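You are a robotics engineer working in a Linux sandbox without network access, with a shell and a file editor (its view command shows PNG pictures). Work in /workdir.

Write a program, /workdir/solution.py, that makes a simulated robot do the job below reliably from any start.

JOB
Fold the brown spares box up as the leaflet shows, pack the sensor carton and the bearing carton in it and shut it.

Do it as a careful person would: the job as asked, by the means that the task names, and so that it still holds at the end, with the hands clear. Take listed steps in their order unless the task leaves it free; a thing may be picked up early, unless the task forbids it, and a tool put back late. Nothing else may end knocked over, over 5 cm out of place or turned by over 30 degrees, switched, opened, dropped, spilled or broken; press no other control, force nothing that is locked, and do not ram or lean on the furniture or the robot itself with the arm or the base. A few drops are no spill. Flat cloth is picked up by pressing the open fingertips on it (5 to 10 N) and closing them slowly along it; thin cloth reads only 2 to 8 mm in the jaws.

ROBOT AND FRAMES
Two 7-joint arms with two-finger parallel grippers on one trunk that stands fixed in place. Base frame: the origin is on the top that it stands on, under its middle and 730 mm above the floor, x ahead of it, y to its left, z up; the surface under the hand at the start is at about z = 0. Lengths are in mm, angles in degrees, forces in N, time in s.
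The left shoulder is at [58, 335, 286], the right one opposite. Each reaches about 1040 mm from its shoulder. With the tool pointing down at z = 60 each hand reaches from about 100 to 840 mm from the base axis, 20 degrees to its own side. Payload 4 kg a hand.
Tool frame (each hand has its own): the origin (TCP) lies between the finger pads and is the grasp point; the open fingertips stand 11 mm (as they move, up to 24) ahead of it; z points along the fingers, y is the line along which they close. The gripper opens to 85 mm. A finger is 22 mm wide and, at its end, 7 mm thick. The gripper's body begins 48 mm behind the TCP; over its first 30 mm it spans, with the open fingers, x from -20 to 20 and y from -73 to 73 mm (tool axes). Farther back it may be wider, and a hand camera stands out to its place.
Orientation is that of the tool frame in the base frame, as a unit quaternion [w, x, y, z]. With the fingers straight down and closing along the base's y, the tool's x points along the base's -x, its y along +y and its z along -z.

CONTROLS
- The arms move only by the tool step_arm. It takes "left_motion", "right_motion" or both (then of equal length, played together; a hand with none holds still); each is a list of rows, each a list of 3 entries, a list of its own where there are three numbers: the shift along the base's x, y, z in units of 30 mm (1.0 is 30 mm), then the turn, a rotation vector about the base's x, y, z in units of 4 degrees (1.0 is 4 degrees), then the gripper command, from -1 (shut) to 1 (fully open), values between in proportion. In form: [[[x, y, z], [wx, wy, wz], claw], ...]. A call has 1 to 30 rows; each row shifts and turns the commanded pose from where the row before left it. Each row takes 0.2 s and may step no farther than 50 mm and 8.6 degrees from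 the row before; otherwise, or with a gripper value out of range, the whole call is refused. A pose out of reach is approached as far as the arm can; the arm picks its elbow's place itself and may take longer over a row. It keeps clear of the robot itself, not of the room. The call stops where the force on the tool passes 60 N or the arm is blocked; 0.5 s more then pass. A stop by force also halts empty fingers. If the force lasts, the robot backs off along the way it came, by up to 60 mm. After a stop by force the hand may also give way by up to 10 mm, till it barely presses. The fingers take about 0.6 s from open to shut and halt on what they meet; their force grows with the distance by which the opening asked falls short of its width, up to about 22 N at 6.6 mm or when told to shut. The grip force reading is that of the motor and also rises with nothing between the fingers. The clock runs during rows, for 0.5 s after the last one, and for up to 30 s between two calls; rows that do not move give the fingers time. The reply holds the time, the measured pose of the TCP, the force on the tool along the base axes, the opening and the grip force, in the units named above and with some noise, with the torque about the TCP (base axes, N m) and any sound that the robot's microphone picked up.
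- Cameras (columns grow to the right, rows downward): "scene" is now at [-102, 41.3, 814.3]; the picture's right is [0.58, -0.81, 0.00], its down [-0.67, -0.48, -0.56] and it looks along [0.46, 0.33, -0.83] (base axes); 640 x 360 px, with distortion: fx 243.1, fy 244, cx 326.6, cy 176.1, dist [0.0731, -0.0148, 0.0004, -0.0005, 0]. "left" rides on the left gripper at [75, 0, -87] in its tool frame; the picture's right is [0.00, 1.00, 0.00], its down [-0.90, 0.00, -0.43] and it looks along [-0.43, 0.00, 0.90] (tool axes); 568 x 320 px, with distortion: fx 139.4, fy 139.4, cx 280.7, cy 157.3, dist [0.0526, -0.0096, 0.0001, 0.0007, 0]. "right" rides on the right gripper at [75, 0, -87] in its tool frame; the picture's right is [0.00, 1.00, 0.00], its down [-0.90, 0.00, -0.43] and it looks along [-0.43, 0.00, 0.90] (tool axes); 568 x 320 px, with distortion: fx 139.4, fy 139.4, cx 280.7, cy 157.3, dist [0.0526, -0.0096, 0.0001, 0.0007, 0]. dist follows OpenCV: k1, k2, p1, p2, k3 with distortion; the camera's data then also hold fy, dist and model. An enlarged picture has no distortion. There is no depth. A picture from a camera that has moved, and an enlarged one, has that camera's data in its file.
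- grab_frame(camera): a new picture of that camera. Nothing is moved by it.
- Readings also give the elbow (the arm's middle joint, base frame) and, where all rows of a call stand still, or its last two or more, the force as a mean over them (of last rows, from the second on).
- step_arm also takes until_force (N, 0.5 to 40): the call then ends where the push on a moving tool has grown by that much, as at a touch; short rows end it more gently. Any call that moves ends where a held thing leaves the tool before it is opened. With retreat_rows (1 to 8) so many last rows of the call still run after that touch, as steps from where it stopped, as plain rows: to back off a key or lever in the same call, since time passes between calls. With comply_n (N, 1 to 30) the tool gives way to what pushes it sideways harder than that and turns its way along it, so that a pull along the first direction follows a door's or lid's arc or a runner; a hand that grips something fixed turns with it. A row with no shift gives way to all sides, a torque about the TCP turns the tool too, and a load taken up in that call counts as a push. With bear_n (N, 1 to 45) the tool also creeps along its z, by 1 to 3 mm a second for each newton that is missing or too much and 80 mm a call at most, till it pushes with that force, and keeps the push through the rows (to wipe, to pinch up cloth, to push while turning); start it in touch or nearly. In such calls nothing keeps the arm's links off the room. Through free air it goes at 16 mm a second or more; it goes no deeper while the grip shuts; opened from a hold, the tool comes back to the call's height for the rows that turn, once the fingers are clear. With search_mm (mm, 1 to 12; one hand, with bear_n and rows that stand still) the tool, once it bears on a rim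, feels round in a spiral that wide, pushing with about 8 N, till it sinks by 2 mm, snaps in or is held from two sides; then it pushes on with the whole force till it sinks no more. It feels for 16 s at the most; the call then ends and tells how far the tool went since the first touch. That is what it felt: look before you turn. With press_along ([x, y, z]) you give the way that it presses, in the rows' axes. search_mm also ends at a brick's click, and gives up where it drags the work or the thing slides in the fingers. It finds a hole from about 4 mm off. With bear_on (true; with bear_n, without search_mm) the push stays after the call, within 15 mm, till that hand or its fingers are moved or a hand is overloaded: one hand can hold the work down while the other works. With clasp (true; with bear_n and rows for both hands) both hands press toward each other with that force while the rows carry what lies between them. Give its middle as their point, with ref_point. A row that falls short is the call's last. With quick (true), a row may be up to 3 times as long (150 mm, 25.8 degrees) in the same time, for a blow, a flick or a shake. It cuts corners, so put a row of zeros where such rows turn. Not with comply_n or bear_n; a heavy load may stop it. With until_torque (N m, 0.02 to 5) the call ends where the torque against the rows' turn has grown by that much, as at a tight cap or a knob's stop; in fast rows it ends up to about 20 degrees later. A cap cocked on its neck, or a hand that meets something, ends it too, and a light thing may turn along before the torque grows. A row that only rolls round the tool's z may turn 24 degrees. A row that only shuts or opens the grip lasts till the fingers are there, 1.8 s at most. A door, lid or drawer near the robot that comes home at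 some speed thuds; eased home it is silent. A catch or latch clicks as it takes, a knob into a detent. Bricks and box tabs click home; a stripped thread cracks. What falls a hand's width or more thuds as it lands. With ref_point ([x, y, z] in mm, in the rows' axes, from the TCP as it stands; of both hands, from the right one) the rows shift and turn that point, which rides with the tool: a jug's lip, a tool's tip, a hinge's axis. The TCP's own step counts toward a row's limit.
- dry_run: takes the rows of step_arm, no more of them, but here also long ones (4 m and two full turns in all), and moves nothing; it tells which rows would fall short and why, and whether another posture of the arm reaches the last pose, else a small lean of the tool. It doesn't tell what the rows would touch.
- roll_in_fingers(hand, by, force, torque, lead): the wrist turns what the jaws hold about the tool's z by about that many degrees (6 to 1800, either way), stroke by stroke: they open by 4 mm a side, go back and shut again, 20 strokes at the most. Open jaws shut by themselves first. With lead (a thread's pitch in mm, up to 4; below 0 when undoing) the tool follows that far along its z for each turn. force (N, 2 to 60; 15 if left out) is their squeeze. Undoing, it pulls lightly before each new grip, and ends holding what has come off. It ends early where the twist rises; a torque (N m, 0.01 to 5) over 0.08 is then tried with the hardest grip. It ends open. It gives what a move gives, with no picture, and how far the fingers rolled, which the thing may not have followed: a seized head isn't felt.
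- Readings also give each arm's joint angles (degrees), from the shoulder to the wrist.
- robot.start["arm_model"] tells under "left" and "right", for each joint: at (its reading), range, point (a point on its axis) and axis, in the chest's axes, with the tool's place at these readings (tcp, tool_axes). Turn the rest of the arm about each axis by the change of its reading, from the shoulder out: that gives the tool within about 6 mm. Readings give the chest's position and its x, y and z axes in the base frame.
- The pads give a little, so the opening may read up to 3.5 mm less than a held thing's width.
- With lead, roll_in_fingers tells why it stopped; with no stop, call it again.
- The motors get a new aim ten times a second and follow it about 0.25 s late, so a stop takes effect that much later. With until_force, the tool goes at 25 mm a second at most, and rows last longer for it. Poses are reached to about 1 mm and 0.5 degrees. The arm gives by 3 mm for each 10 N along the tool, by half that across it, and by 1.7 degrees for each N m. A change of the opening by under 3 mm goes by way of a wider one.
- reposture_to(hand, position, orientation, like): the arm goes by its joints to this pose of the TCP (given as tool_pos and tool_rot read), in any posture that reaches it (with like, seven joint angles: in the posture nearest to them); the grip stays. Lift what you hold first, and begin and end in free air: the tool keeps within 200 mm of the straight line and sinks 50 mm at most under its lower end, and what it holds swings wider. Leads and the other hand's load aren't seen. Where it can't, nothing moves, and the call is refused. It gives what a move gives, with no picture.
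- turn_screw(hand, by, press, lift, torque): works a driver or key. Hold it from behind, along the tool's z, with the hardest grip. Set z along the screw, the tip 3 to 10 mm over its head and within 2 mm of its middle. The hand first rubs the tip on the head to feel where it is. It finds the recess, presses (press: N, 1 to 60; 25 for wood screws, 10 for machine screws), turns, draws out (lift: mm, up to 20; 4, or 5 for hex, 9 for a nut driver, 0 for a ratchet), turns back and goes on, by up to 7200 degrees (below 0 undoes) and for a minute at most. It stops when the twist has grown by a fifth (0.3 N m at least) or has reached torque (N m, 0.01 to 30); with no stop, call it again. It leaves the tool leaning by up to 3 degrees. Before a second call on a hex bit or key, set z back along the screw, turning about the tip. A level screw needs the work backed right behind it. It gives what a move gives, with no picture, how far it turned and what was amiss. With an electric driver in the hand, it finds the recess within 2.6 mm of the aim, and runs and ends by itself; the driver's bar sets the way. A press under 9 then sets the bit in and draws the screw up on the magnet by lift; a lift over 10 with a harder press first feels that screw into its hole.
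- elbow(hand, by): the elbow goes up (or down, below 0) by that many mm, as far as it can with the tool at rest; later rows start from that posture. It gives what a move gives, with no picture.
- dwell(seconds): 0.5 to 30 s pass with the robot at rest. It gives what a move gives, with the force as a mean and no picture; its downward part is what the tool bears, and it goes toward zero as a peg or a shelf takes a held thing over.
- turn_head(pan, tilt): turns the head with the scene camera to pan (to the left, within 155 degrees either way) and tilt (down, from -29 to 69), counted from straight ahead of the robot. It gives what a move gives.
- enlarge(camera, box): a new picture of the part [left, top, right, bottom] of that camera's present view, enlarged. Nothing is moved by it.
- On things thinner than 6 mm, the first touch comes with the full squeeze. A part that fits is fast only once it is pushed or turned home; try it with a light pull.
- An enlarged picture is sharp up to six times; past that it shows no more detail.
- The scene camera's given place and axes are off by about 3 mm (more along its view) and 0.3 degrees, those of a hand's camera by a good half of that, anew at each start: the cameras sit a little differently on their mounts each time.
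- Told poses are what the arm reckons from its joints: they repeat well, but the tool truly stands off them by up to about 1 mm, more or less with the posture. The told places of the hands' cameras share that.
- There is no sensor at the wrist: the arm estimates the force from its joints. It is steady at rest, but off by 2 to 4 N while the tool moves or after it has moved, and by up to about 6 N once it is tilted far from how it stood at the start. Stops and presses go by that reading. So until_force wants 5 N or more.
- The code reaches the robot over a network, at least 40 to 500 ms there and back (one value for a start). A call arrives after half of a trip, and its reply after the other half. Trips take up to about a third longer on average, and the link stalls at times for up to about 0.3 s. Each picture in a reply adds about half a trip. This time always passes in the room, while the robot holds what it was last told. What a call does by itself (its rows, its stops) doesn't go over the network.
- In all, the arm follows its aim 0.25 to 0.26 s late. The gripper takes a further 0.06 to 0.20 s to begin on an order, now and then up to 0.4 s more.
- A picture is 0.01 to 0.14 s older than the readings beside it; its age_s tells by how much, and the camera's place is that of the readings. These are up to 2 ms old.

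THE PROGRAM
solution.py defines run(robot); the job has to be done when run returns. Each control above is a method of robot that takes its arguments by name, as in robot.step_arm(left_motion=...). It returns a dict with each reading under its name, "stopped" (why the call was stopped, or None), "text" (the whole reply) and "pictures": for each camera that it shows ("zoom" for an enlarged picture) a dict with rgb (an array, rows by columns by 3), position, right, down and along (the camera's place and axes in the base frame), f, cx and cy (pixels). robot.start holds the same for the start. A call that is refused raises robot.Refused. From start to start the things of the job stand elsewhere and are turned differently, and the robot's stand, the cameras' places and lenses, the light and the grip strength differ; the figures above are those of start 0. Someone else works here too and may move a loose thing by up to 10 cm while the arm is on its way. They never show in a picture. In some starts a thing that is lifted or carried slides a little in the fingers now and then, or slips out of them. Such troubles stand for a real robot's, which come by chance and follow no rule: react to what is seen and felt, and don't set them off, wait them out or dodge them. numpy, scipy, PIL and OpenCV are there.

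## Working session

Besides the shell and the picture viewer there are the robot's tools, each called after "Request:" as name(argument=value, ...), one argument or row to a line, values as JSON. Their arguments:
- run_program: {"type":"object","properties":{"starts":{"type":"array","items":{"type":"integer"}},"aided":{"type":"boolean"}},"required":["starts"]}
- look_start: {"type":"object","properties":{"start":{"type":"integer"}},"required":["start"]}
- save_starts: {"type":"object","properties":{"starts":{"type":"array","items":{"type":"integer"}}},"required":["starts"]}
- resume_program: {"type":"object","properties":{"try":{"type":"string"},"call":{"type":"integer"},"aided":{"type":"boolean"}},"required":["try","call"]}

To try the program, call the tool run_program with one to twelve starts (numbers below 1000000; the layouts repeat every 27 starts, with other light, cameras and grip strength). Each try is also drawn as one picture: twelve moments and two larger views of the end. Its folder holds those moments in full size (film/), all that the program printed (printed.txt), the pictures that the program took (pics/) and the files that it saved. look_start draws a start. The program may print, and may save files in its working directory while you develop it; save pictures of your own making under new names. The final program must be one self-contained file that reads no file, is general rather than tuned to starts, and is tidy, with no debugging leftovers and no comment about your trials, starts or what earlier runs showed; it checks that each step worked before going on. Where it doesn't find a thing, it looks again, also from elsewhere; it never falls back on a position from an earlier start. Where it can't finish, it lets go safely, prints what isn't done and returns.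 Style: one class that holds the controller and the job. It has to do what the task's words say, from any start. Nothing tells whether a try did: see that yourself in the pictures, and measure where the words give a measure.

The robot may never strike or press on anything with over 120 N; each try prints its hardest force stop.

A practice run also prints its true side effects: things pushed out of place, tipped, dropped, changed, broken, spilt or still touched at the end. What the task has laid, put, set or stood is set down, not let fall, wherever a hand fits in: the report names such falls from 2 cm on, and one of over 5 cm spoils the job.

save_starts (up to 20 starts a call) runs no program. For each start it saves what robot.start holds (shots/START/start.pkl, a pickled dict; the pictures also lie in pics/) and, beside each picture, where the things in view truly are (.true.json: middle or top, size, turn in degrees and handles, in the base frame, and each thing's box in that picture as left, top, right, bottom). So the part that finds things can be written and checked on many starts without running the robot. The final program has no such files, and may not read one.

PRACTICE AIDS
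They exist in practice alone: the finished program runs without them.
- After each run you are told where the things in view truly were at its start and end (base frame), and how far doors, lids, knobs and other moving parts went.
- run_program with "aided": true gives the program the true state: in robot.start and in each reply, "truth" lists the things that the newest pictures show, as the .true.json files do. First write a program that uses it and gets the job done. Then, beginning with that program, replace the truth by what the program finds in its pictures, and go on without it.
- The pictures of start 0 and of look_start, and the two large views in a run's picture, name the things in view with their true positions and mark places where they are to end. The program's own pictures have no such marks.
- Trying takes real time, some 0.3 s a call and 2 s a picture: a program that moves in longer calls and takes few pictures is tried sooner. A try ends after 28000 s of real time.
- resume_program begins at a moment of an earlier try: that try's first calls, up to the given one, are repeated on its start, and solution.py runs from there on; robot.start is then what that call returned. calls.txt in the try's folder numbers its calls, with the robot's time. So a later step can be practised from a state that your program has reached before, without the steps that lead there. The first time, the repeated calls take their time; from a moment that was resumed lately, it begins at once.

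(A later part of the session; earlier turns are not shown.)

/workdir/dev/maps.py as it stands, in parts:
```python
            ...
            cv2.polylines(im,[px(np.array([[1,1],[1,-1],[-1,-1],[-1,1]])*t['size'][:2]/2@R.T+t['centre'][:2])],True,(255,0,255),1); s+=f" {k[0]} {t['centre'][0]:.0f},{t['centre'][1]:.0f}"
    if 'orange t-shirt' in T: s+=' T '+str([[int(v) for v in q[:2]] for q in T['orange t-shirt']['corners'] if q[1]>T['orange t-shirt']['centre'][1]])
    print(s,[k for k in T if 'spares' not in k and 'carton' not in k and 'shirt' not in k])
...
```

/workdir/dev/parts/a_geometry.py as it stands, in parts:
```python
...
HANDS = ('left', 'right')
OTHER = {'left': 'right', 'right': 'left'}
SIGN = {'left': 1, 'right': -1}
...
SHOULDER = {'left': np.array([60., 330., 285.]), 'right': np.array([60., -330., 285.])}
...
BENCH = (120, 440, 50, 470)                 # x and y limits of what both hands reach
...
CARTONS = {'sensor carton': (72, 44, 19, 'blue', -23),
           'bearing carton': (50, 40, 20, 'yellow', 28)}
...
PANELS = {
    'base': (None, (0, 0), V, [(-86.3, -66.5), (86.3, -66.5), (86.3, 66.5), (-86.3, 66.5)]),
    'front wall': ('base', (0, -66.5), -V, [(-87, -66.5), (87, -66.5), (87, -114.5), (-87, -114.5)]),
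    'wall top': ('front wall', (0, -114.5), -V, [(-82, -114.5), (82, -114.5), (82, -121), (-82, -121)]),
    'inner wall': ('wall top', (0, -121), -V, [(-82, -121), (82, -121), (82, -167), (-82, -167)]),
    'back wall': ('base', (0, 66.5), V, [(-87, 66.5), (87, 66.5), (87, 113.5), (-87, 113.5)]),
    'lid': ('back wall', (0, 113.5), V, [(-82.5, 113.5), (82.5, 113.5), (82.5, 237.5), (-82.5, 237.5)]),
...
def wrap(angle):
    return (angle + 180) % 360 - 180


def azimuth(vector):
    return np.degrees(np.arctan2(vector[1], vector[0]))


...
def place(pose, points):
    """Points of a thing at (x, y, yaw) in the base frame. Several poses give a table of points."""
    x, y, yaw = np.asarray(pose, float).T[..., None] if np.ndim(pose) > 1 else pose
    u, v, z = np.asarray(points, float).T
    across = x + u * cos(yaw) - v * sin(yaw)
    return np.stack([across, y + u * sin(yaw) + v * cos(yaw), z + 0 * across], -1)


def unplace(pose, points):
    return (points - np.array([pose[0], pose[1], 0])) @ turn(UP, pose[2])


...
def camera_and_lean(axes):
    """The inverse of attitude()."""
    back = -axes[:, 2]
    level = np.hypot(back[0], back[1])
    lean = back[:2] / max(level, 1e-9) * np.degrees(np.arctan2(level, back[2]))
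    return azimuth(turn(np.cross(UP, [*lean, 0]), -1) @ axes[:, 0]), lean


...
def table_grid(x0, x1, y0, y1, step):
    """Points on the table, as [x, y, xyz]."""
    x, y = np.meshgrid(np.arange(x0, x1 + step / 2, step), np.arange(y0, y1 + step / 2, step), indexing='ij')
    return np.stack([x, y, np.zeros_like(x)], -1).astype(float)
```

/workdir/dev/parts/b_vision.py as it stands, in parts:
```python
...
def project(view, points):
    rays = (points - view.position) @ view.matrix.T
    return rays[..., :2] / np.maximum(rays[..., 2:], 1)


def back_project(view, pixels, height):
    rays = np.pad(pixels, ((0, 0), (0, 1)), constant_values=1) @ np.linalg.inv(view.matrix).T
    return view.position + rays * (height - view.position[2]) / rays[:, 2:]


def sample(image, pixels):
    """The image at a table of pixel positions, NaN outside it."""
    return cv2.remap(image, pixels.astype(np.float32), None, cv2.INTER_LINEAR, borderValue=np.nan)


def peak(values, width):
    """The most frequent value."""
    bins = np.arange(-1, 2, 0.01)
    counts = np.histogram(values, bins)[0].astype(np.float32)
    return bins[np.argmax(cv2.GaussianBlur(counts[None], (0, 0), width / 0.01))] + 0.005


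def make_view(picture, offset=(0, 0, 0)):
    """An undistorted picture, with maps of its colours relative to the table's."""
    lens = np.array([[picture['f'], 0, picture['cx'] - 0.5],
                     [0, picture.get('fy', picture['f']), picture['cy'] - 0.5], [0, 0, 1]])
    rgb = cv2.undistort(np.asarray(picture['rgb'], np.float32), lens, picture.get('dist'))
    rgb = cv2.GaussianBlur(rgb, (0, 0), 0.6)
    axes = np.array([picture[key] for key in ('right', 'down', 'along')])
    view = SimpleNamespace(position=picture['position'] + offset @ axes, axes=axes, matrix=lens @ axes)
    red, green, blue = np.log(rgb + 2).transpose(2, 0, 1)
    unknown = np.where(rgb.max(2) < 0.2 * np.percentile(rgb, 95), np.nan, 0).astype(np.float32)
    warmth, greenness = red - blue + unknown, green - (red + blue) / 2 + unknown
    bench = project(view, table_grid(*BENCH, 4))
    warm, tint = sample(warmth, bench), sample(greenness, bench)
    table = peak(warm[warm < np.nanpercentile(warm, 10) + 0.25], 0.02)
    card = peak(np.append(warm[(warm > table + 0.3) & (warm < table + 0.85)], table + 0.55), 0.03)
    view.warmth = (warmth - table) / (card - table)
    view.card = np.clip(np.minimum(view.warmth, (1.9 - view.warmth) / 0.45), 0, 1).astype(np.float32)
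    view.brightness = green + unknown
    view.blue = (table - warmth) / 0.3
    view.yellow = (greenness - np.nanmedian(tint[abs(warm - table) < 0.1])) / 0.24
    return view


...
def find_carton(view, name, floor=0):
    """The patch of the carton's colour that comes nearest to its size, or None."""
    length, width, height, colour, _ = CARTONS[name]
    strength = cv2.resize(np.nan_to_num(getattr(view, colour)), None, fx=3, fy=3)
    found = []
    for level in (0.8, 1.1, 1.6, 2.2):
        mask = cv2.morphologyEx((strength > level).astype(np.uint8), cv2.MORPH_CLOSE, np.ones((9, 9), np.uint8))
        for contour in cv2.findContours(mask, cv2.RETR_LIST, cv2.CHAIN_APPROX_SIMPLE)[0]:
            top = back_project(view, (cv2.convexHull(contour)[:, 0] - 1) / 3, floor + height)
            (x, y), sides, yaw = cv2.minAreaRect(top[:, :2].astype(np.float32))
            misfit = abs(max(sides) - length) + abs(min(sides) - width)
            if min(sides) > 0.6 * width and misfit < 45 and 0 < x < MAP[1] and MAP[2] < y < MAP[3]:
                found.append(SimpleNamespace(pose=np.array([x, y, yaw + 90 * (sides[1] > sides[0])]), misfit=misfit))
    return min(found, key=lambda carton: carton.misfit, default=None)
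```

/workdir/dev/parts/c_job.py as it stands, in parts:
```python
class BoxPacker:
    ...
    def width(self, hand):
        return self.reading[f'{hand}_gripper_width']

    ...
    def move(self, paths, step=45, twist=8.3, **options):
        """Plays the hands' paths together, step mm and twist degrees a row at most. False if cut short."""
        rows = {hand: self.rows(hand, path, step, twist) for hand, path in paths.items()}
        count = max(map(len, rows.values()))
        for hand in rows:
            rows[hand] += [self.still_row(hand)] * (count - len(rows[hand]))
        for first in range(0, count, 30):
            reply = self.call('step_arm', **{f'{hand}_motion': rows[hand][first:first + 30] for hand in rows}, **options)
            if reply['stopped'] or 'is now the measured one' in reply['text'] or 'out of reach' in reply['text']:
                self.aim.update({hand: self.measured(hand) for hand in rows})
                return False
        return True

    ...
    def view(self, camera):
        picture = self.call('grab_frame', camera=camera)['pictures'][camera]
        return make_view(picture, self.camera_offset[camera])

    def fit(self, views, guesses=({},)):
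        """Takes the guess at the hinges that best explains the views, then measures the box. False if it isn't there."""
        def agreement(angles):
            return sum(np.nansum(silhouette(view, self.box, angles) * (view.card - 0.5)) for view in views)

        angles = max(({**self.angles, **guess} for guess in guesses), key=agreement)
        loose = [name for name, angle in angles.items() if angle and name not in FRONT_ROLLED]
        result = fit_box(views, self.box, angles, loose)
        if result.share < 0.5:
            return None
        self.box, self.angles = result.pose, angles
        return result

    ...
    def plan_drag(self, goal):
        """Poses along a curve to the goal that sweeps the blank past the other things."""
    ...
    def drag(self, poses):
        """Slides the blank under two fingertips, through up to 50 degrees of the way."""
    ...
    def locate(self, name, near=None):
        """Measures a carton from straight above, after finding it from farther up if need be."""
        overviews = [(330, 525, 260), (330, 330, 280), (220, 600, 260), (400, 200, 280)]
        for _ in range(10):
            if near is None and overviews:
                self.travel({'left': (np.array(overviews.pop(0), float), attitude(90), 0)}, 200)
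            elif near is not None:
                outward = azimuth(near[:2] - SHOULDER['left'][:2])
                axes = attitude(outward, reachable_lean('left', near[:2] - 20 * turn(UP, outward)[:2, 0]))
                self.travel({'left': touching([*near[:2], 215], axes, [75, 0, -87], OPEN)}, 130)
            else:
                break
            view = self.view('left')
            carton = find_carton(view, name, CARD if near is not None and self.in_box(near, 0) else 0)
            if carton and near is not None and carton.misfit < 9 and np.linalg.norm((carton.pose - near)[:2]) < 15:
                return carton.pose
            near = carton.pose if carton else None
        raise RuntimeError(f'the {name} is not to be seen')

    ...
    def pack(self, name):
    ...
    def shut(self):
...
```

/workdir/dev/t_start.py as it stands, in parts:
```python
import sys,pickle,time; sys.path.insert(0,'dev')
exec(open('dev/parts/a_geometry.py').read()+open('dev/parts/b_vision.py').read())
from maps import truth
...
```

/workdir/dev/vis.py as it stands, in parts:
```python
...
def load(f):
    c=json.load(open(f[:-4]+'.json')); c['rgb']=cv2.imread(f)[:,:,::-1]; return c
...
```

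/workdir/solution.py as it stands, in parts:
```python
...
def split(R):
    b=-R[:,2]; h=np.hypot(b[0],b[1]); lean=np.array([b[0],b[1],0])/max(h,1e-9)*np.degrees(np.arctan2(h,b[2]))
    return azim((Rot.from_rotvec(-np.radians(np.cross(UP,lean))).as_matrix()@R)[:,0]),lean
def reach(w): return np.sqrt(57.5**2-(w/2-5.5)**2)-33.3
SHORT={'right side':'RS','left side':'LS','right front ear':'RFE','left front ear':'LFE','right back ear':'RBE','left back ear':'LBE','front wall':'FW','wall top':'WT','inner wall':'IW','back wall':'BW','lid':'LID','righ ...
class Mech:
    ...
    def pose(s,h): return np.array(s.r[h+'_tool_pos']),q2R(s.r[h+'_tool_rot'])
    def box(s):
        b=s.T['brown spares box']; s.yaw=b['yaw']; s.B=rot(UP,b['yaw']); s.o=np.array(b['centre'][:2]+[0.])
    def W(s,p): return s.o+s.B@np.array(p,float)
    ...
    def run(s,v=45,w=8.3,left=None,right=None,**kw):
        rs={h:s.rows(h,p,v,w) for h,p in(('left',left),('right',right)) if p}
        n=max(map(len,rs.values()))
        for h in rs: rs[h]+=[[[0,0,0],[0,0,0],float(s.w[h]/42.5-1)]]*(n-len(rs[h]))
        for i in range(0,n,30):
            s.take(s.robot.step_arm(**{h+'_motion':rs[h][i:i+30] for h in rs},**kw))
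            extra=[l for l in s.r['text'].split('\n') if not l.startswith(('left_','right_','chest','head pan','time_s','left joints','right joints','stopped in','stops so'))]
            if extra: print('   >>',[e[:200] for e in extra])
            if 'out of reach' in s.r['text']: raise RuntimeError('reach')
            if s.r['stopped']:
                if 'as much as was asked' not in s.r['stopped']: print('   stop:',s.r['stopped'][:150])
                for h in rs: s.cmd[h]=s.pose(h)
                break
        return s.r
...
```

View /workdir/pics/g.png

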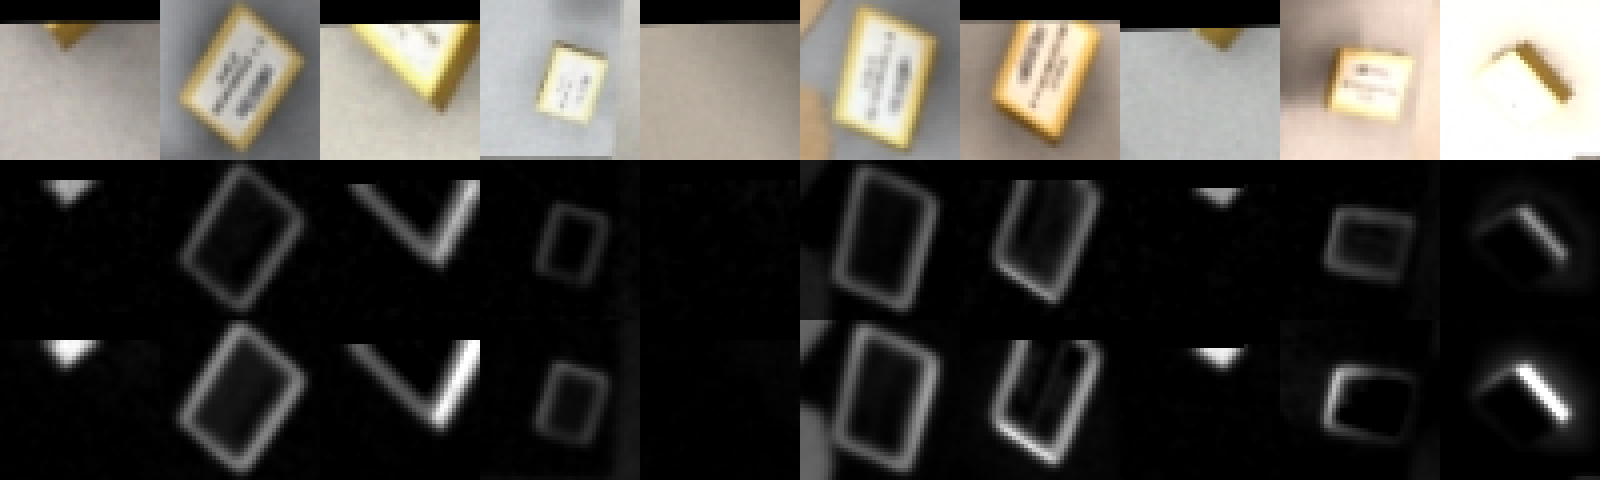

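```bash
cd /workdir; python3 - <<'E'
s=open('dev/parts/b_vision.py').read()
s=s.replace('''def make_view(picture, offset=(0, 0, 0)):
    """An undistorted picture, with maps of its colours relative to the table's."""''','''def make_view(picture, offset=(0, 0, 0), balance=None):
    """An undistorted picture, with maps of its colours relative to the table's and the card's."""''')
i=s.index("    bench = project(view"); j=s.index("    return view\n")
s=s[:i]+'''    if balance is None:
        bench = project(view, table_grid(*BENCH, 4))
        warm, tint = sample(warmth, bench), sample(greenness, bench)
        table = peak(warm[warm < np.nanpercentile(warm, 10) + 0.25], 0.02)
        card = peak(np.append(warm[(warm > table + 0.3) & (warm < table + 0.85)], table + 0.55), 0.03)
        balance = table, card, np.nanmedian(tint[abs(warm - table) < 0.1])
    view.balance = table, card, tint = tuple(map(float, balance))
    view.brightness = green + unknown
    view.warmth = (warmth - table) / (card - table)
    view.card = np.clip(np.minimum(view.warmth, (1.9 - view.warmth) / 0.45), 0, 1)
    view.blue = (table - warmth) / 0.3
    view.yellow = (greenness - tint - 0.06 * np.maximum(view.warmth, 0)) / 0.07
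'''+s[j:]
s=s.replace("for level in (0.8, 1.1, 1.6, 2.2):","for level in (0.5, 0.8, 1.2, 1.7, 2.3):")
open('dev/parts/b_vision.py','w').write(s)
s=open('dev/parts/c_job.py').read()
s=s.replace('''    def fit(self, views, guesses''','''    def close_view(self, camera, point, radius):
        """An enlarged view of what lies within a radius of a point."""
        whole = self.view(camera)
        half = radius * np.linalg.norm(np.cross(whole.matrix[0], whole.axes[2])) / np.linalg.norm(point - whole.position)
        frame = np.clip(project(whole, point) + [[-half], [half]], 0, whole.card.shape[::-1])
        picture = self.call('enlarge', camera=camera, box=frame.astype(int).ravel().tolist())['pictures']['zoom']
        return make_view(picture, self.camera_offset[camera], whole.balance)

    def fit(self, views, guesses''')
s=s.replace('''            view = self.view('left')
            carton = find_carton(view''','''            view = self.view('left') if near is None else self.close_view('left', np.array([*near[:2], 20]), 95)
            carton = find_carton(view''')
open('dev/parts/c_job.py','w').write(s)
E
cat > dev/hooks.py <<'E'


# ---------------------------------------------------------------- development only
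import pickle, traceback
np.set_printoptions(precision=1, suppress=True, linewidth=200)
RESCUE = True
TRUE = {n: 'brown spares box ' + n.replace('left', 'R_').replace('right', 'left').replace('R_', 'right').replace('wing', 'lid wing').replace('flap', 'lid flap') for n in PANELS if n != 'base'}
ABBR = lambda n: ''.join(w[0] for w in n.split()).upper() if ' ' in n else n[:3].upper()


class Dev(BoxPacker):
    def __init__(self, robot):
        self.T = {}; self.file = open('log.txt', 'w', buffering=1); self.pics = []; self.n = 0; self.records = []; self.depth = 0
        super().__init__(robot); self.note(robot.start)

    def note(self, reply):
        for t in reply.get('truth') or []: self.T[t['name']] = t

    def log(self, *a):
        print(f"{self.n:4d} {self.reading['time_s']:4.0f}s", *a, file=self.file)

    def call(self, control, **kw):
        r = super().call(control, **kw); self.n += 1; self.note(r)
        extra = [l[:170] for l in r['text'].split('\n') if not l.startswith(('left_', 'right_', 'chest', 'head pan', 'time_s', 'left joints', 'right joints', 'stops so'))]
        if extra and control == 'step_arm': self.log('   >>', extra)
        if control in ('grab_frame', 'enlarge'):
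            self.pics.append(dict(n=self.n, control=control, camera=kw['camera'], picture={k: (cv2.imencode('.png', v)[1] if k == 'rgb' else v) for k, v in list(r['pictures'].values())[0].items()},
                                  box=None if self.box is None else np.array(self.box), angles=dict(self.angles), true=self.truepose(), trueangles=self.trueangles(), offset=self.camera_offset[kw['camera']].copy(),
                                  cartons={c: self.T.get(c) for c in CARTONS}, stack=[f.name for f in traceback.extract_stack() if f.name in vars(BoxPacker)]))
        return r

    def truepose(self):
        b = self.T.get('brown spares box')
        if not b: return None
        P, Q = [(0, 0)], [b['centre'][:2]]
        for n, p in (('left side', (86.3, 0)), ('right side', (-86.3, 0)), ('front wall', (0, -66.5)), ('back wall', (0, 66.5))):
            if TRUE[n] in self.T: P.append(p); Q.append(self.T[TRUE[n]]['pivot'][:2])
        P, Q = np.pad(np.array(P, float), ((0, 0), (0, 1))), np.array(Q); x0 = np.array([*b['centre'][:2], b['yaw']])
        ok = np.linalg.norm(place(x0, P)[:, :2] - Q, axis=1) < 2.2
        return least_squares(lambda x: np.r_[(place(x, P[ok])[:, :2] - Q[ok]).ravel(), x[2] - b['yaw']], x0).x

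    def trueangles(self): return {n: self.T[t]['now'] for n, t in TRUE.items() if t in self.T}

    def err(self, pose):
        t = self.truepose()
        return np.array([*unplace(t, np.array([*pose[:2], 0]))[:2], wrap(pose[2] - t[2])]) if t is not None else np.zeros(3)

    def state(self):
        t = self.truepose()
        return '' if t is None else ' '.join(f'{ABBR(n)}={a:.0f}' for n, a in self.trueangles().items() if abs(a) > 1.5) + f" @{t} t{self.T['brown spares box']['tilt']}"

    def fit(self, views, guesses=({},)):
        before = dict(self.angles); r = super().fit(views, guesses); self.pics[-1]['guesses'] = guesses
        chosen = {ABBR(n): a for n, a in self.angles.items() if a != before[n]}
        self.log('   fit', self.pics[-1]['camera'], 'FAILED' if not r else f'err {self.err(r.pose)} share {r.share:.2f}', chosen or '', '|', self.state())
        if RESCUE and self.T:
            true = self.trueangles(); keys = set().union(*guesses)
            best = min(({**before, **g} for g in guesses), key=lambda a: sum(abs(a[k] - true.get(k, a[k])) for k in keys))
            if not r and np.linalg.norm(self.err(self.box)) > 15: return r
            if not r or best != self.angles or np.linalg.norm(self.err(r.pose)) > 4.5:
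                self.log('   RESCUE', {ABBR(k): best[k] for k in keys}); t = self.truepose(); t[2] = self.box[2] + wrap(t[2] - self.box[2])
                self.box, self.angles = t, best
                return SimpleNamespace(pose=t, angles={**best, **true})
        return r

    def survey(self):
        super().survey(); self.log('   table edge', self.table_edge)
        if RESCUE and self.T:
            edge = 508 if self.T.get('orange t-shirt', {'corners': [[0]]})['corners'][0][0] > 468 else 458
            if abs(edge - self.table_edge) > 8: self.log('   RESCUE edge', edge); self.table_edge = edge

    def locate(self, name, near=None):
        try: pose = super().locate(name, near)
        except RuntimeError:
            if not (RESCUE and self.T): raise
            self.log('   RESCUE carton'); t = self.T[name]; return np.array([*t['centre'][:2], t['yaw']])
        t = self.T.get(name)
        if t: self.log('   carton', name, 'err', pose[:2] - t['centre'][:2], f"{(pose[2] - t['yaw'] + 90) % 180 - 90:.1f}", 'true', t['centre'], t['tilt'], 'in box', unplace(self.truepose(), np.array(t['centre'])))
        return pose


def _wrap(name):
    method = getattr(Dev, name)
    def wrapped(self, *a, **k):
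        short = [x if isinstance(x, (str, int)) else '.' for x in a]
        r = method(self, *a, **k)
        self.log(name, *short, '->', r, ' '.join(f"{h[0]}:F{np.array(self.reading[h + '_force'])} w{self.width(h)}" for h in HANDS), '|', self.state())
        return r
    setattr(Dev, name, wrapped)


for _n in 'best_place drag calibrate hold pinch slide_to bite sweep fold fold_ear square_side roll_front lock_front lift_lid raise_back_wall pick put lower_lid tuck_flap shut'.split(): _wrap(_n)


def run(robot):
    job = Dev(robot)
    try:
        (globals().get('RESUME') or Dev.run)(job)
    except Exception:
        print(traceback.format_exc()[-900:]); job.log(traceback.format_exc())
    finally:
        job.log('offsets', job.camera_offset); print('END', job.reading['time_s'], job.state())
        pickle.dump(job.pics, open('pics.pkl', 'wb'))
E
cat > dev/build.sh <<'E'
#!/bin/bash
cd /workdir; cat dev/parts/a_geometry.py dev/parts/b_vision.py dev/parts/c_job.py > dev/job.py
if [ "$1" = final ]; then cp dev/job.py solution.py; else cat dev/job.py dev/hooks.py $1 > solution.py; fi
python3 -c "import ast;ast.parse(open('solution.py').read())"
E
chmod +x dev/build.sh; dev/build.sh
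# offline smoke test with a fake robot that has no physics
cat > dev/fake.py <<'E'
import sys,pickle; sys.path.insert(0,'dev')
exec(open('dev/job.py').read())
np.set_printoptions(precision=1,suppress=True,linewidth=200)
class R:
    class Refused(Exception): pass
    def __init__(s):
        s.start=pickle.load(open('shots/11/start.pkl','rb')); s.r=dict(s.start); s.t=0; s.calls=0; s.worst={}
    def step_arm(s,**k):
        s.calls+=1; s.t+=0.5+0.2*max(len(k.get(h+'_motion',[])) for h in HANDS)
        for h in HANDS:
            for d,w,g in k.get(h+'_motion',[]):
                assert np.linalg.norm(d)*30<=50 and np.linalg.norm(w)*4<=8.6 and abs(g)<=1,(d,w,g)
                q=s.r[h+'_tool_rot']; Rm=Rotation.from_rotvec(np.array(w)*4,degrees=True)*Rotation.from_quat([*q[1:],q[0]]); q=Rm.as_quat()
                s.r[h+'_tool_rot']=[q[3],*q[:3]]; p=s.r[h+'_tool_pos']=list(np.array(s.r[h+'_tool_pos'])+np.array(d)*30); s.r[h+'_gripper_width']=max(s.fakew,(g+1)*42.5)
                wr=np.array(p)-310*Rm.as_matrix()[:,2]; D=np.linalg.norm(wr-SHOULDER[h]); col=np.linalg.norm((wr-SHOULDER[OTHER[h]])[:2])
                e=s.worst.setdefault((s.tag,h),[999,0,999,999,0]); rel=abs(wrap(camera_and_lean(Rm.as_matrix())[0]-azimuth(wr-SHOULDER[h])))
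                e[:]=min(e[0],D),max(e[1],D),min(e[2],col),min(e[3],wr[0]),max(e[4],rel)
        s.r['text']='heard: click'; return s.r
    def dwell(s,seconds): s.t+=seconds; return s.r
class F(BoxPacker):
    def view(s,c): s.robot.pics+=1
    def fit(s,v,g=({},)):
        g=g[0] if 'lid' in g[0] else ({'back wall':15 if not s.angles['back wall'] else 45} if 'back wall' in g[0] else g[-1])
        s.angles={**s.angles,**g}; return SimpleNamespace(angles=s.angles)
    def force(s,h): return np.array([5*SIGN[h],5,0])
    def locate(s,n,near=None):
        s.robot.fakew=CARTONS[n][0]-2
        return np.array([*near[:2],s.box[2]]) if near is not None else np.array([260,560,30.])
for edge,Y in((458,250),(508,290)):
    r=R(); r.fakew=0; r.pics=0; j=F(r); j.table_edge=edge; j.room=np.full((141,226),100,np.float32); j.box=np.array([300,330,200.]); r.tag='drag'
    find_carton=lambda *a:None
    for i in range(3): j.drag(j.plan_drag(np.array([max(350,edge-137),Y,90.]))); print(j.box)
    for n in 'fold_sides fold_front_ears fold_front fold_back_ears crease_lid raise_back_wall'.split():
        r.tag=n; r.fakew=9.7; getattr(j,n)(); print(n,j.box,round(r.t),r.calls,r.pics)
    r.tag='pack'; [j.pack(c) for c in CARTONS]; r.tag='shut'; j.shut(); print(round(r.t),r.calls,r.pics)
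    for k,v in r.worst.items(): print(k,np.round(v))
E
python3 dev/fake.py
```

```text
[320.8 296.7 154.2]
[342.7 261.7 106. ]
[350. 250.  90.]
fold_sides [350. 250.  90.] 90 46 12
fold_front_ears [350. 250.  90.] 131 63 16
fold_front [350. 250.  90.] 166 90 19
fold_back_ears [398. 245.  92.] 214 116 28
crease_lid [398. 245.  92.] 317 163 37
raise_back_wall [383. 255. 105.] 370 184 42
477 232 52
('drag', 'left') [263. 489. 806. 262. 141.]
('drag', 'right') [496. 587. 295. 282. 120.]
('fold_sides', 'left') [298. 363. 734. 335.  86.]
('fold_sides', 'right') [457. 545. 355. 335.  40.]
('fold_front_ears', 'right') [508. 655. 368. 335.  44.]
('fold_front_ears', 'left') [309. 454. 734. 335.  88.]
('fold_front', 'left') [327. 654. 684. 335. 101.]
('fold_front', 'right') [529. 543. 207. 206. 106.]
('fold_back_ears', 'right') [475. 571. 207. 206. 106.]
('fold_back_ears', 'left') [294. 416. 725. 332.  93.]
('crease_lid', 'left') [263. 323. 725. 316.  92.]
('crease_lid', 'right') [380. 571. 127.  15.  99.]
('raise_back_wall', 'right') [413. 698. 203.  29. 144.]
('raise_back_wall', 'left') [314. 413. 725. 332. 102.]
('pack', 'left') [269. 420. 649. 260. 103.]
('shut', 'left') [351. 605. 715. 311. 103.]
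('shut', 'right') [422. 618. 168.  70. 129.]
[329.6 313.3 154.2]
[360.6 295.8 106. ]
[371. 290.  90.]
fold_sides [371. 290.  90.] 90 46 12
fold_front_ears [371. 290.  90.] 132 63 16
fold_front [371. 290.  90.] 167 90 19
fold_back_ears [398. 245.  92.] 216 116 28
crease_lid [398. 245.  92.] 319 163 37
raise_back_wall [383. 255. 105.] 372 184 42
479 232 52
('drag', 'left') [263. 489. 836. 262. 141.]
('drag', 'right') [535. 587. 291. 291. 120.]
('fold_sides', 'left') [328. 398. 771. 335.  78.]
('fold_sides', 'right') [501. 589. 352. 335.  39.]
('fold_front_ears', 'right') [540. 697. 359. 335.  43.]
('fold_front_ears', 'left') [331. 478. 771. 335.  83.]
('fold_front', 'left') [331. 671. 729. 335.  95.]
('fold_front', 'right') [573. 587. 199. 227. 107.]
('fold_back_ears', 'right') [475. 598. 199. 227. 107.]
('fold_back_ears', 'left') [294. 416. 725. 332.  93.]
('crease_lid', 'left') [263. 323. 725. 316.  92.]
('crease_lid', 'right') [380. 571. 127.  15.  99.]
('raise_back_wall', 'right') [413. 698. 203.  29. 144.]
('raise_back_wall', 'left') [314. 413. 725. 332. 102.]
('pack', 'left') [269. 420. 649. 260. 103.]
('shut', 'left') [351. 605. 715. 311. 103.]
('shut', 'right') [422. 618. 168.  70. 129.]
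```

Request:
run_program(
  starts=[11,15,19,7],
  aided=true,
)

```text
start 11: the program ran to its end; ended at 647 s after 368 calls; force stops 0; side effects: none; picture: runs/034_start11/film.png
truly, at the start (base frame, mm): brown spares box middle [320.0, 314.0, 2.0], turned 85.0 degrees; sensor carton middle [229.0, 518.0, 10.0], turned 53.0 degrees; brown spares box inside top [319.0, 315.0, 3.0], turned 85.0 degrees; bearing carton middle [396.0, 543.0, 10.0], turned 164.0 degrees; brown spares box left front ear middle [402.0, 197.0, 2.0], turned to -0.0 degrees (shut 90.0, open 0.0); brown spares box left side middle [310.0, 205.0, 2.0], turned to 0.0 degrees (shut 90.0, open 0.0); brown spares box right side middle [330.0, 424.0, 2.0], turned to 0.0 degrees (shut 90.0, open 0.0); brown spares box left back ear middle [221.0, 213.0, 2.0], turned to 0.0 degrees (shut 90.0, open 0.0); brown spares box right front ear middle [422.0, 416.0, 2.0], turned to -0.0 degrees (shut 90.0, open 0.0); brown spares box right back ear middle [241.0, 432.0, 2.0], turned to 0.0 degrees (shut 90.0, open 0.0); brown spares box front wall middle [410.0, 306.0, 2.0], turned to -0.0 degrees (shut 90.0, open 0.0); brown spares box wall top middle [437.0, 304.0, 2.0], turned to -0.0 degrees (shut 90.0, open 0.0); brown spares box inner wall middle [463.0, 301.0, 2.0], turned to -0.0 degrees (shut 90.0, open 0.0); orange t-shirt middle [265.0, -202.0, 13.0], its own corners (two of the hem, then the upper outer ends) [[434.0, -37.0, 16.0], [442.0, -377.0, 8.0], [223.0, -330.0, 1.0], [125.0, -14.0, 5.0]], the middle of its top edge [162.0, -294.0, 2.0], 55% lying open; brown spares box left lid wing middle [134.0, 232.0, 2.0], turned to 0.0 degrees (shut 90.0, open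 0.0); brown spares box back wall middle [230.0, 323.0, 2.0], turned to -0.0 degrees (shut 90.0, open 0.0)
truly, at the end (base frame, mm): brown spares box middle [389.0, 259.0, 2.0], turned 105.0 degrees; sensor carton middle [414.0, 263.0, 13.0], turned 105.0 degrees; brown spares box inside top [388.0, 258.0, 3.0], turned 105.0 degrees; bearing carton middle [369.0, 250.0, 13.0], turned 105.0 degrees; brown spares box right lid wing middle [364.0, 334.0, 31.0], turned to 100.9 degrees (shut 90.0, open 0.0); brown spares box right back ear middle [312.0, 300.0, 25.0], turned to 89.4 degrees (shut 90.0, open 0.0); brown spares box right side middle [367.0, 342.0, 25.0], turned to 90.7 degrees (shut 90.0, open 0.0); brown spares box lid middle [382.0, 257.0, 48.0], turned to 93.1 degrees (shut 90.0, open 0.0); brown spares box back wall middle [324.0, 241.0, 25.0], turned to 87.4 degrees (shut 90.0, open 0.0); brown spares box left lid wing middle [406.0, 180.0, 31.0], turned to 96.6 degrees (shut 90.0, open 0.0); brown spares box left side middle [412.0, 175.0, 25.0], turned to 89.3 degrees (shut 90.0, open 0.0); brown spares box wall top middle [450.0, 275.0, 49.0], turned to 83.6 degrees (shut 90.0, open 0.0); brown spares box left back ear middle [344.0, 184.0, 25.0], turned to 89.4 degrees (shut 90.0, open 0.0); brown spares box inner wall middle [447.0, 274.0, 26.0], turned to 95.5 degrees (shut 90.0, open 0.0); brown spares box front wall middle [454.0, 276.0, 25.0], turned to 89.4 degrees (shut 90.0, open 0.0); orange t-shirt middle [265.0, -202.0, 13.0], its own corners (two of the hem, then the upper outer ends) [[434.0, -37.0, 16.0], [442.0, -377.0, 8.0], [223.0, -330.0, 1.0], [125.0, -14.0, 5.0]], the middle of its top edge [162.0, -294.0, 2.0], 55% lying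 open
truly, parts that move: brown spares box left front ear turns from 90 (shut) to 0 (open) degrees: -0 at the start, -74.9 to 147.4 on the way, 89.6 at the end; brown spares box left side turns from 90 (shut) to 0 (open) degrees: 0 at the start, 0 to 159.7 on the way, 89.3 at the end; brown spares box right side turns from 90 (shut) to 0 (open) degrees: 0 at the start, 0 to 160.3 on the way, 90.7 at the end; brown spares box left back ear turns from 90 (shut) to 0 (open) degrees: 0 at the start, -74.9 to 141.1 on the way, 89.4 at the end; brown spares box right front ear turns from 90 (shut) to 0 (open) degrees: -0 at the start, -76.9 to 135.5 on the way, 89.6 at the end; brown spares box right back ear turns from 90 (shut) to 0 (open) degrees: 0 at the start, -76.9 to 149.8 on the way, 89.4 at the end; brown spares box front wall turns from 90 (shut) to 0 (open) degrees: -0 at the start, -0 to 90.8 on the way, 89.4 at the end; brown spares box wall top turns from 90 (shut) to 0 (open) degrees: -0 at the start, -0.7 to 98.8 on the way, 83.6 at the end
The box is folded, packed and shut.
END 646.3 FW=89 WT=84 IW=96 BW=87 LID=93 FLA=87 LS=91 LFE=90 LBE=89 LW=101 RS=89 RFE=90 RBE=89 RW=97 @[389.2 258.6 105.1] t0

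start 15: the program ran to its end; ended at 156 s after 95 calls; force stops 0; side effects: club tee was pushed out of place; club tee is still touched; picture: runs/034_start15/film.png
truly, at the start (base frame, mm): brown spares box middle [353.0, 336.0, 2.0], turned -157.0 degrees; sensor carton middle [363.0, 630.0, 10.0], turned 30.0 degrees; brown spares box inside top [354.0, 335.0, 3.0], turned -157.0 degrees; bearing carton middle [222.0, 619.0, 10.0], turned -157.0 degrees; orange t-shirt middle [315.0, -52.0, 13.0], its own corners (two of the hem, then the upper outer ends) [[484.0, 114.0, 16.0], [492.0, -227.0, 8.0], [273.0, -180.0, 1.0], [175.0, 136.0, 5.0]], the middle of its top edge [212.0, -144.0, 2.0], 55% lying open; yellow plug middle [204.0, 845.0, 6.0], turned -90.0 degrees; blue plug middle [249.0, 835.0, 6.0], turned -90.0 degrees; grey plug middle [159.0, 832.0, 6.0], turned 90.0 degrees; brown spares box lid flap middle [452.0, 100.0, 4.0], turned to -0.0 degrees (shut 90.0, open 0.0); brown spares box right lid wing middle [330.0, 133.0, 3.0], turned to 0.0 degrees (shut 90.0, open 0.0); green plug middle [114.0, 841.0, 6.0], turned -90.0 degrees; brown spares box lid middle [421.0, 175.0, 3.0], turned to 0.3 degrees (shut 90.0, open 0.0); brown spares box right back ear middle [286.0, 211.0, 2.0], turned to -0.0 degrees (shut 90.0, open 0.0); brown spares box back wall middle [388.0, 253.0, 2.0], turned to 0.5 degrees (shut 90.0, open 0.0); brown spares box left lid wing middle [514.0, 210.0, 3.0], turned to -0.0 degrees (shut 90.0, open 0.0); brown spares box left back ear middle [489.0, 296.0, 2.0], turned to -0.0 degrees (shut 90.0, open 0.0)
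truly, at the end (base frame, mm): brown spares box middle [376.0, 370.0, 2.0], turned 92.0 degrees; sensor carton middle [355.0, 649.0, 10.0], turned 38.0 degrees; brown spares box inside top [374.0, 370.0, 3.0], turned 92.0 degrees; bearing carton middle [222.0, 619.0, 10.0], turned -157.0 degrees; brown spares box right side middle [371.0, 480.0, 2.0], turned to -0.0 degrees (shut 90.0, open 0.0); brown spares box left side middle [380.0, 260.0, 2.0], turned to 0.0 degrees (shut 90.0, open 0.0); brown spares box left back ear middle [290.0, 257.0, 2.0], turned to 0.2 degrees (shut 90.0, open 0.0); brown spares box right back ear middle [282.0, 477.0, 2.0], turned to 0.5 degrees (shut 90.0, open 0.0); brown spares box right front ear middle [464.0, 484.0, 2.0], turned to 0.2 degrees (shut 90.0, open 0.0); brown spares box back wall middle [285.0, 367.0, 2.0], turned to 1.1 degrees (shut 90.0, open 0.0); brown spares box left lid wing middle [201.0, 264.0, 5.0], turned to -0.0 degrees (shut 90.0, open 0.0); brown spares box left front ear middle [472.0, 264.0, 2.0], turned to 0.2 degrees (shut 90.0, open 0.0); brown spares box front wall middle [466.0, 374.0, 2.0], turned to -0.0 degrees (shut 90.0, open 0.0); brown spares box wall top middle [493.0, 375.0, 2.0], turned to 0.3 degrees (shut 90.0, open 0.0); brown spares box lid middle [200.0, 364.0, 5.0], turned to 1.0 degrees (shut 90.0, open 0.0); brown spares box right lid wing middle [194.0, 463.0, 5.0], turned to -0.0 degrees (shut 90.0, open 0.0)
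truly, parts that move: brown spares box lid flap turns from 90 (shut) to 0 (open) degrees: -0 at the start, -0 to -0 on the way, -0 at the end; brown spares box right lid wing turns from 90 (shut) to 0 (open) degrees: 0 at the start, 0 to 0 on the way, -0 at the end; brown spares box lid turns from 90 (shut) to 0 (open) degrees: 0.3 at the start, 0.3 to 1.2 on the way, 1 at the end; brown spares box right back ear turns from 90 (shut) to 0 (open) degrees: -0 at the start, -0 to 0.5 on the way, 0.5 at the end; brown spares box back wall turns from 90 (shut) to 0 (open) degrees: 0.5 at the start, -0 to 1.1 on the way, 1.1 at the end; brown spares box left lid wing turns from 90 (shut) to 0 (open) degrees: -0 at the start, -0 to -0 on the way, -0 at the end; brown spares box left back ear turns from 90 (shut) to 0 (open) degrees: -0 at the start, -0 to 0.2 on the way, 0.2 at the end; brown spares box inner wall turns from 90 (shut) to 0 (open) degrees: 0 at the start, 0 to 0.2 on the way, 0.2 at the end
Stopped: the blank does not follow the fingers. Not done: lay the blank straight, fold the sides up, fold the front ears in, roll the front wall in, fold the back ears in, crease the wings and the flap, raise the back wall, pack the sensor carton, pack the bearing carton, shut the lid.
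END 155.6  @[375.6 370.4  92.2] t0

start 19: the program ran to its end; ended at 105 s after 65 calls; force stops 10, the hardest at 63 N; side effects: none; picture: runs/034_start19/film.png
truly, at the start (base frame, mm): brown spares box middle [216.0, 183.0, 2.0], turned 103.0 degrees; sensor carton middle [346.0, 400.0, 10.0], turned -75.0 degrees; brown spares box inside top [214.0, 182.0, 3.0], turned 103.0 degrees; bearing carton middle [209.0, 412.0, 10.0], turned -56.0 degrees; brown spares box left front ear middle [331.0, 97.0, 2.0], turned to -0.0 degrees (shut 90.0, open 0.0); blue plug middle [199.0, 585.0, 6.0], turned -90.0 degrees; brown spares box left side middle [241.0, 75.0, 2.0], turned to 0.0 degrees (shut 90.0, open 0.0); brown spares box wall top middle [330.0, 209.0, 2.0], turned to -0.0 degrees (shut 90.0, open 0.0); brown spares box inner wall middle [355.0, 216.0, 2.0], turned to 0.0 degrees (shut 90.0, open 0.0); brown spares box front wall middle [303.0, 203.0, 2.0], turned to -0.0 degrees (shut 90.0, open 0.0); yellow plug middle [154.0, 595.0, 6.0], turned -90.0 degrees; brown spares box left back ear middle [153.0, 55.0, 2.0], turned to 0.0 degrees (shut 90.0, open 0.0); grey plug middle [109.0, 582.0, 6.0], turned 90.0 degrees; brown spares box right front ear middle [280.0, 311.0, 2.0], turned to -0.0 degrees (shut 90.0, open 0.0); brown spares box back wall middle [128.0, 162.0, 2.0], turned to -0.0 degrees (shut 90.0, open 0.0)
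truly, at the end (base frame, mm): brown spares box middle [342.0, 201.0, 2.0], turned 92.0 degrees; sensor carton middle [352.0, 376.0, 10.0], turned -76.0 degrees; brown spares box inside top [340.0, 201.0, 3.0], turned 92.0 degrees; bearing carton middle [209.0, 412.0, 10.0], turned -56.0 degrees; brown spares box right side middle [339.0, 311.0, 2.0], turned to -0.0 degrees (shut 90.0, open 0.0); brown spares box left side middle [345.0, 91.0, 2.0], turned to 0.1 degrees (shut 90.0, open 0.0); brown spares box front wall middle [432.0, 203.0, 2.0], turned to 0.0 degrees (shut 90.0, open 0.0); brown spares box back wall middle [252.0, 198.0, 2.0], turned to -0.0 degrees (shut 90.0, open 0.0); brown spares box right back ear middle [249.0, 308.0, 2.0], turned to 0.3 degrees (shut 90.0, open 0.0); brown spares box right front ear middle [431.0, 314.0, 2.0], turned to 0.1 degrees (shut 90.0, open 0.0); brown spares box wall top middle [459.0, 204.0, 2.0], turned to -0.0 degrees (shut 90.0, open 0.0); brown spares box left front ear middle [438.0, 94.0, 2.0], turned to 0.1 degrees (shut 90.0, open 0.0); brown spares box left back ear middle [256.0, 89.0, 2.0], turned to 0.3 degrees (shut 90.0, open 0.0); brown spares box inner wall middle [486.0, 205.0, 2.0], turned to -0.0 degrees (shut 90.0, open 0.0); brown spares box lid middle [167.0, 196.0, 2.0], turned to 0.0 degrees (shut 90.0, open 0.0); brown spares box left lid wing middle [167.0, 97.0, 2.0], turned to 0.0 degrees (shut 90.0, open 0.0)
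truly, parts that move: brown spares box left front ear turns from 90 (shut) to 0 (open) degrees: -0 at the start, -0 to 0.1 on the way, 0.1 at the end; brown spares box left side turns from 90 (shut) to 0 (open) degrees: 0 at the start, 0 to 0.1 on the way, 0.1 at the end; brown spares box wall top turns from 90 (shut) to 0 (open) degrees: -0 at the start, -0 to -0 on the way, -0 at the end; brown spares box inner wall turns from 90 (shut) to 0 (open) degrees: 0 at the start, 0 to 0 on the way, -0 at the end; brown spares box front wall turns from 90 (shut) to 0 (open) degrees: -0 at the start, -0 to -0 on the way, 0 at the end; brown spares box left back ear turns from 90 (shut) to 0 (open) degrees: 0 at the start, 0 to 0.3 on the way, 0.3 at the end; brown spares box right front ear turns from 90 (shut) to 0 (open) degrees: -0 at the start, -0 to 0.1 on the way, 0.1 at the end; brown spares box back wall turns from 90 (shut) to 0 (open) degrees: -0 at the start, -0 to 0.1 on the way, -0 at the end
Stopped: the left hand could not get to its place. Not done: fold the sides up, fold the front ears in, roll the front wall in, fold the back ears in, crease the wings and the flap, raise the back wall, pack the sensor carton, pack the bearing carton, shut the lid.
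END 105.0  @[342.4 201.   91.7] t0

start 7: the program ran to its end; ended at 148 s after 92 calls; force stops 0; side effects: none; picture: runs/034_start7/film.png
truly, at the start (base frame, mm): brown spares box middle [224.0, 334.0, 2.0], turned -123.0 degrees; sensor carton middle [122.0, 617.0, 10.0], turned 106.0 degrees; brown spares box inside top [226.0, 333.0, 3.0], turned -123.0 degrees; bearing carton middle [314.0, 647.0, 10.0], turned -158.0 degrees; green plug middle [64.0, 791.0, 6.0], turned -90.0 degrees; grey plug middle [109.0, 782.0, 6.0], turned 90.0 degrees; yellow plug middle [154.0, 795.0, 6.0], turned -90.0 degrees; blue plug middle [199.0, 785.0, 6.0], turned -90.0 degrees; brown spares box right lid wing middle [320.0, 154.0, 2.0], turned to 0.0 degrees (shut 90.0, open 0.0); orange t-shirt middle [265.0, -102.0, 13.0], its own corners (two of the hem, then the upper outer ends) [[434.0, 64.0, 16.0], [442.0, -277.0, 8.0], [223.0, -230.0, 1.0], [125.0, 86.0, 5.0]], the middle of its top edge [162.0, -194.0, 2.0], 55% lying open; brown spares box lid flap middle [440.0, 195.0, 2.0], turned to 0.0 degrees (shut 90.0, open 0.0); brown spares box lid middle [372.0, 239.0, 2.0], turned to -0.0 degrees (shut 90.0, open 0.0); brown spares box right back ear middle [240.0, 193.0, 2.0], turned to 0.0 degrees (shut 90.0, open 0.0); wiring chart middle [-195.0, 985.0, 133.0], turned 90.0 degrees; brown spares box back wall middle [300.0, 285.0, 2.0], turned to -0.0 degrees (shut 90.0, open 0.0); brown spares box left lid wing middle [428.0, 321.0, 2.0], turned to 0.0 degrees (shut 90.0, open 0.0)
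truly, at the end (base frame, mm): brown spares box middle [358.0, 252.0, 2.0], turned 94.0 degrees; sensor carton middle [122.0, 617.0, 10.0], turned 106.0 degrees; brown spares box inside top [356.0, 252.0, 3.0], turned 94.0 degrees; brown spares box right side middle [349.0, 362.0, 2.0], turned to -0.0 degrees (shut 90.0, open 0.0); brown spares box left side middle [366.0, 142.0, 2.0], turned to -0.0 degrees (shut 90.0, open 0.0); brown spares box left back ear middle [277.0, 136.0, 2.0], turned to 0.2 degrees (shut 90.0, open 0.0); brown spares box right front ear middle [441.0, 369.0, 2.0], turned to 0.5 degrees (shut 90.0, open 0.0); brown spares box right back ear middle [260.0, 355.0, 2.0], turned to 0.4 degrees (shut 90.0, open 0.0); brown spares box left front ear middle [458.0, 149.0, 2.0], turned to 0.2 degrees (shut 90.0, open 0.0); brown spares box back wall middle [268.0, 245.0, 2.0], turned to 0.0 degrees (shut 90.0, open 0.0); brown spares box front wall middle [448.0, 259.0, 2.0], turned to 0.0 degrees (shut 90.0, open 0.0); brown spares box wall top middle [474.0, 261.0, 2.0], turned to 0.5 degrees (shut 90.0, open 0.0); brown spares box left lid wing middle [188.0, 139.0, 2.0], turned to 0.4 degrees (shut 90.0, open 0.0); brown spares box inner wall middle [501.0, 263.0, 2.0], turned to -0.0 degrees (shut 90.0, open 0.0); brown spares box right lid wing middle [172.0, 338.0, 2.0], turned to 0.5 degrees (shut 90.0, open 0.0); brown spares box lid middle [183.0, 239.0, 2.0], turned to -0.0 degrees (shut 90.0, open 0.0)
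truly, parts that move: brown spares box right lid wing turns from 90 (shut) to 0 (open) degrees: 0 at the start, 0 to 0.5 on the way, 0.5 at the end; brown spares box lid flap turns from 90 (shut) to 0 (open) degrees: 0 at the start, 0 to 0 on the way, -0 at the end; brown spares box lid turns from 90 (shut) to 0 (open) degrees: -0 at the start, -0 to 0.1 on the way, -0 at the end; brown spares box right back ear turns from 90 (shut) to 0 (open) degrees: 0 at the start, 0 to 0.4 on the way, 0.4 at the end; brown spares box back wall turns from 90 (shut) to 0 (open) degrees: -0 at the start, -0.1 to -0 on the way, 0 at the end; brown spares box left lid wing turns from 90 (shut) to 0 (open) degrees: 0 at the start, 0 to 0.4 on the way, 0.4 at the end; brown spares box left side turns from 90 (shut) to 0 (open) degrees: 0 at the start, -0.1 to 0.1 on the way, -0 at the end; brown spares box left front ear turns from 90 (shut) to 0 (open) degrees: -0 at the start, -0 to 0.3 on the way, 0.2 at the end
Stopped: the blank does not follow the fingers. Not done: lay the blank straight, fold the sides up, fold the front ears in, roll the front wall in, fold the back ears in, crease the wings and the flap, raise the back wall, pack the sensor carton, pack the bearing carton, shut the lid.
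END 148.2  @[357.6 252.   94.3] t0
```

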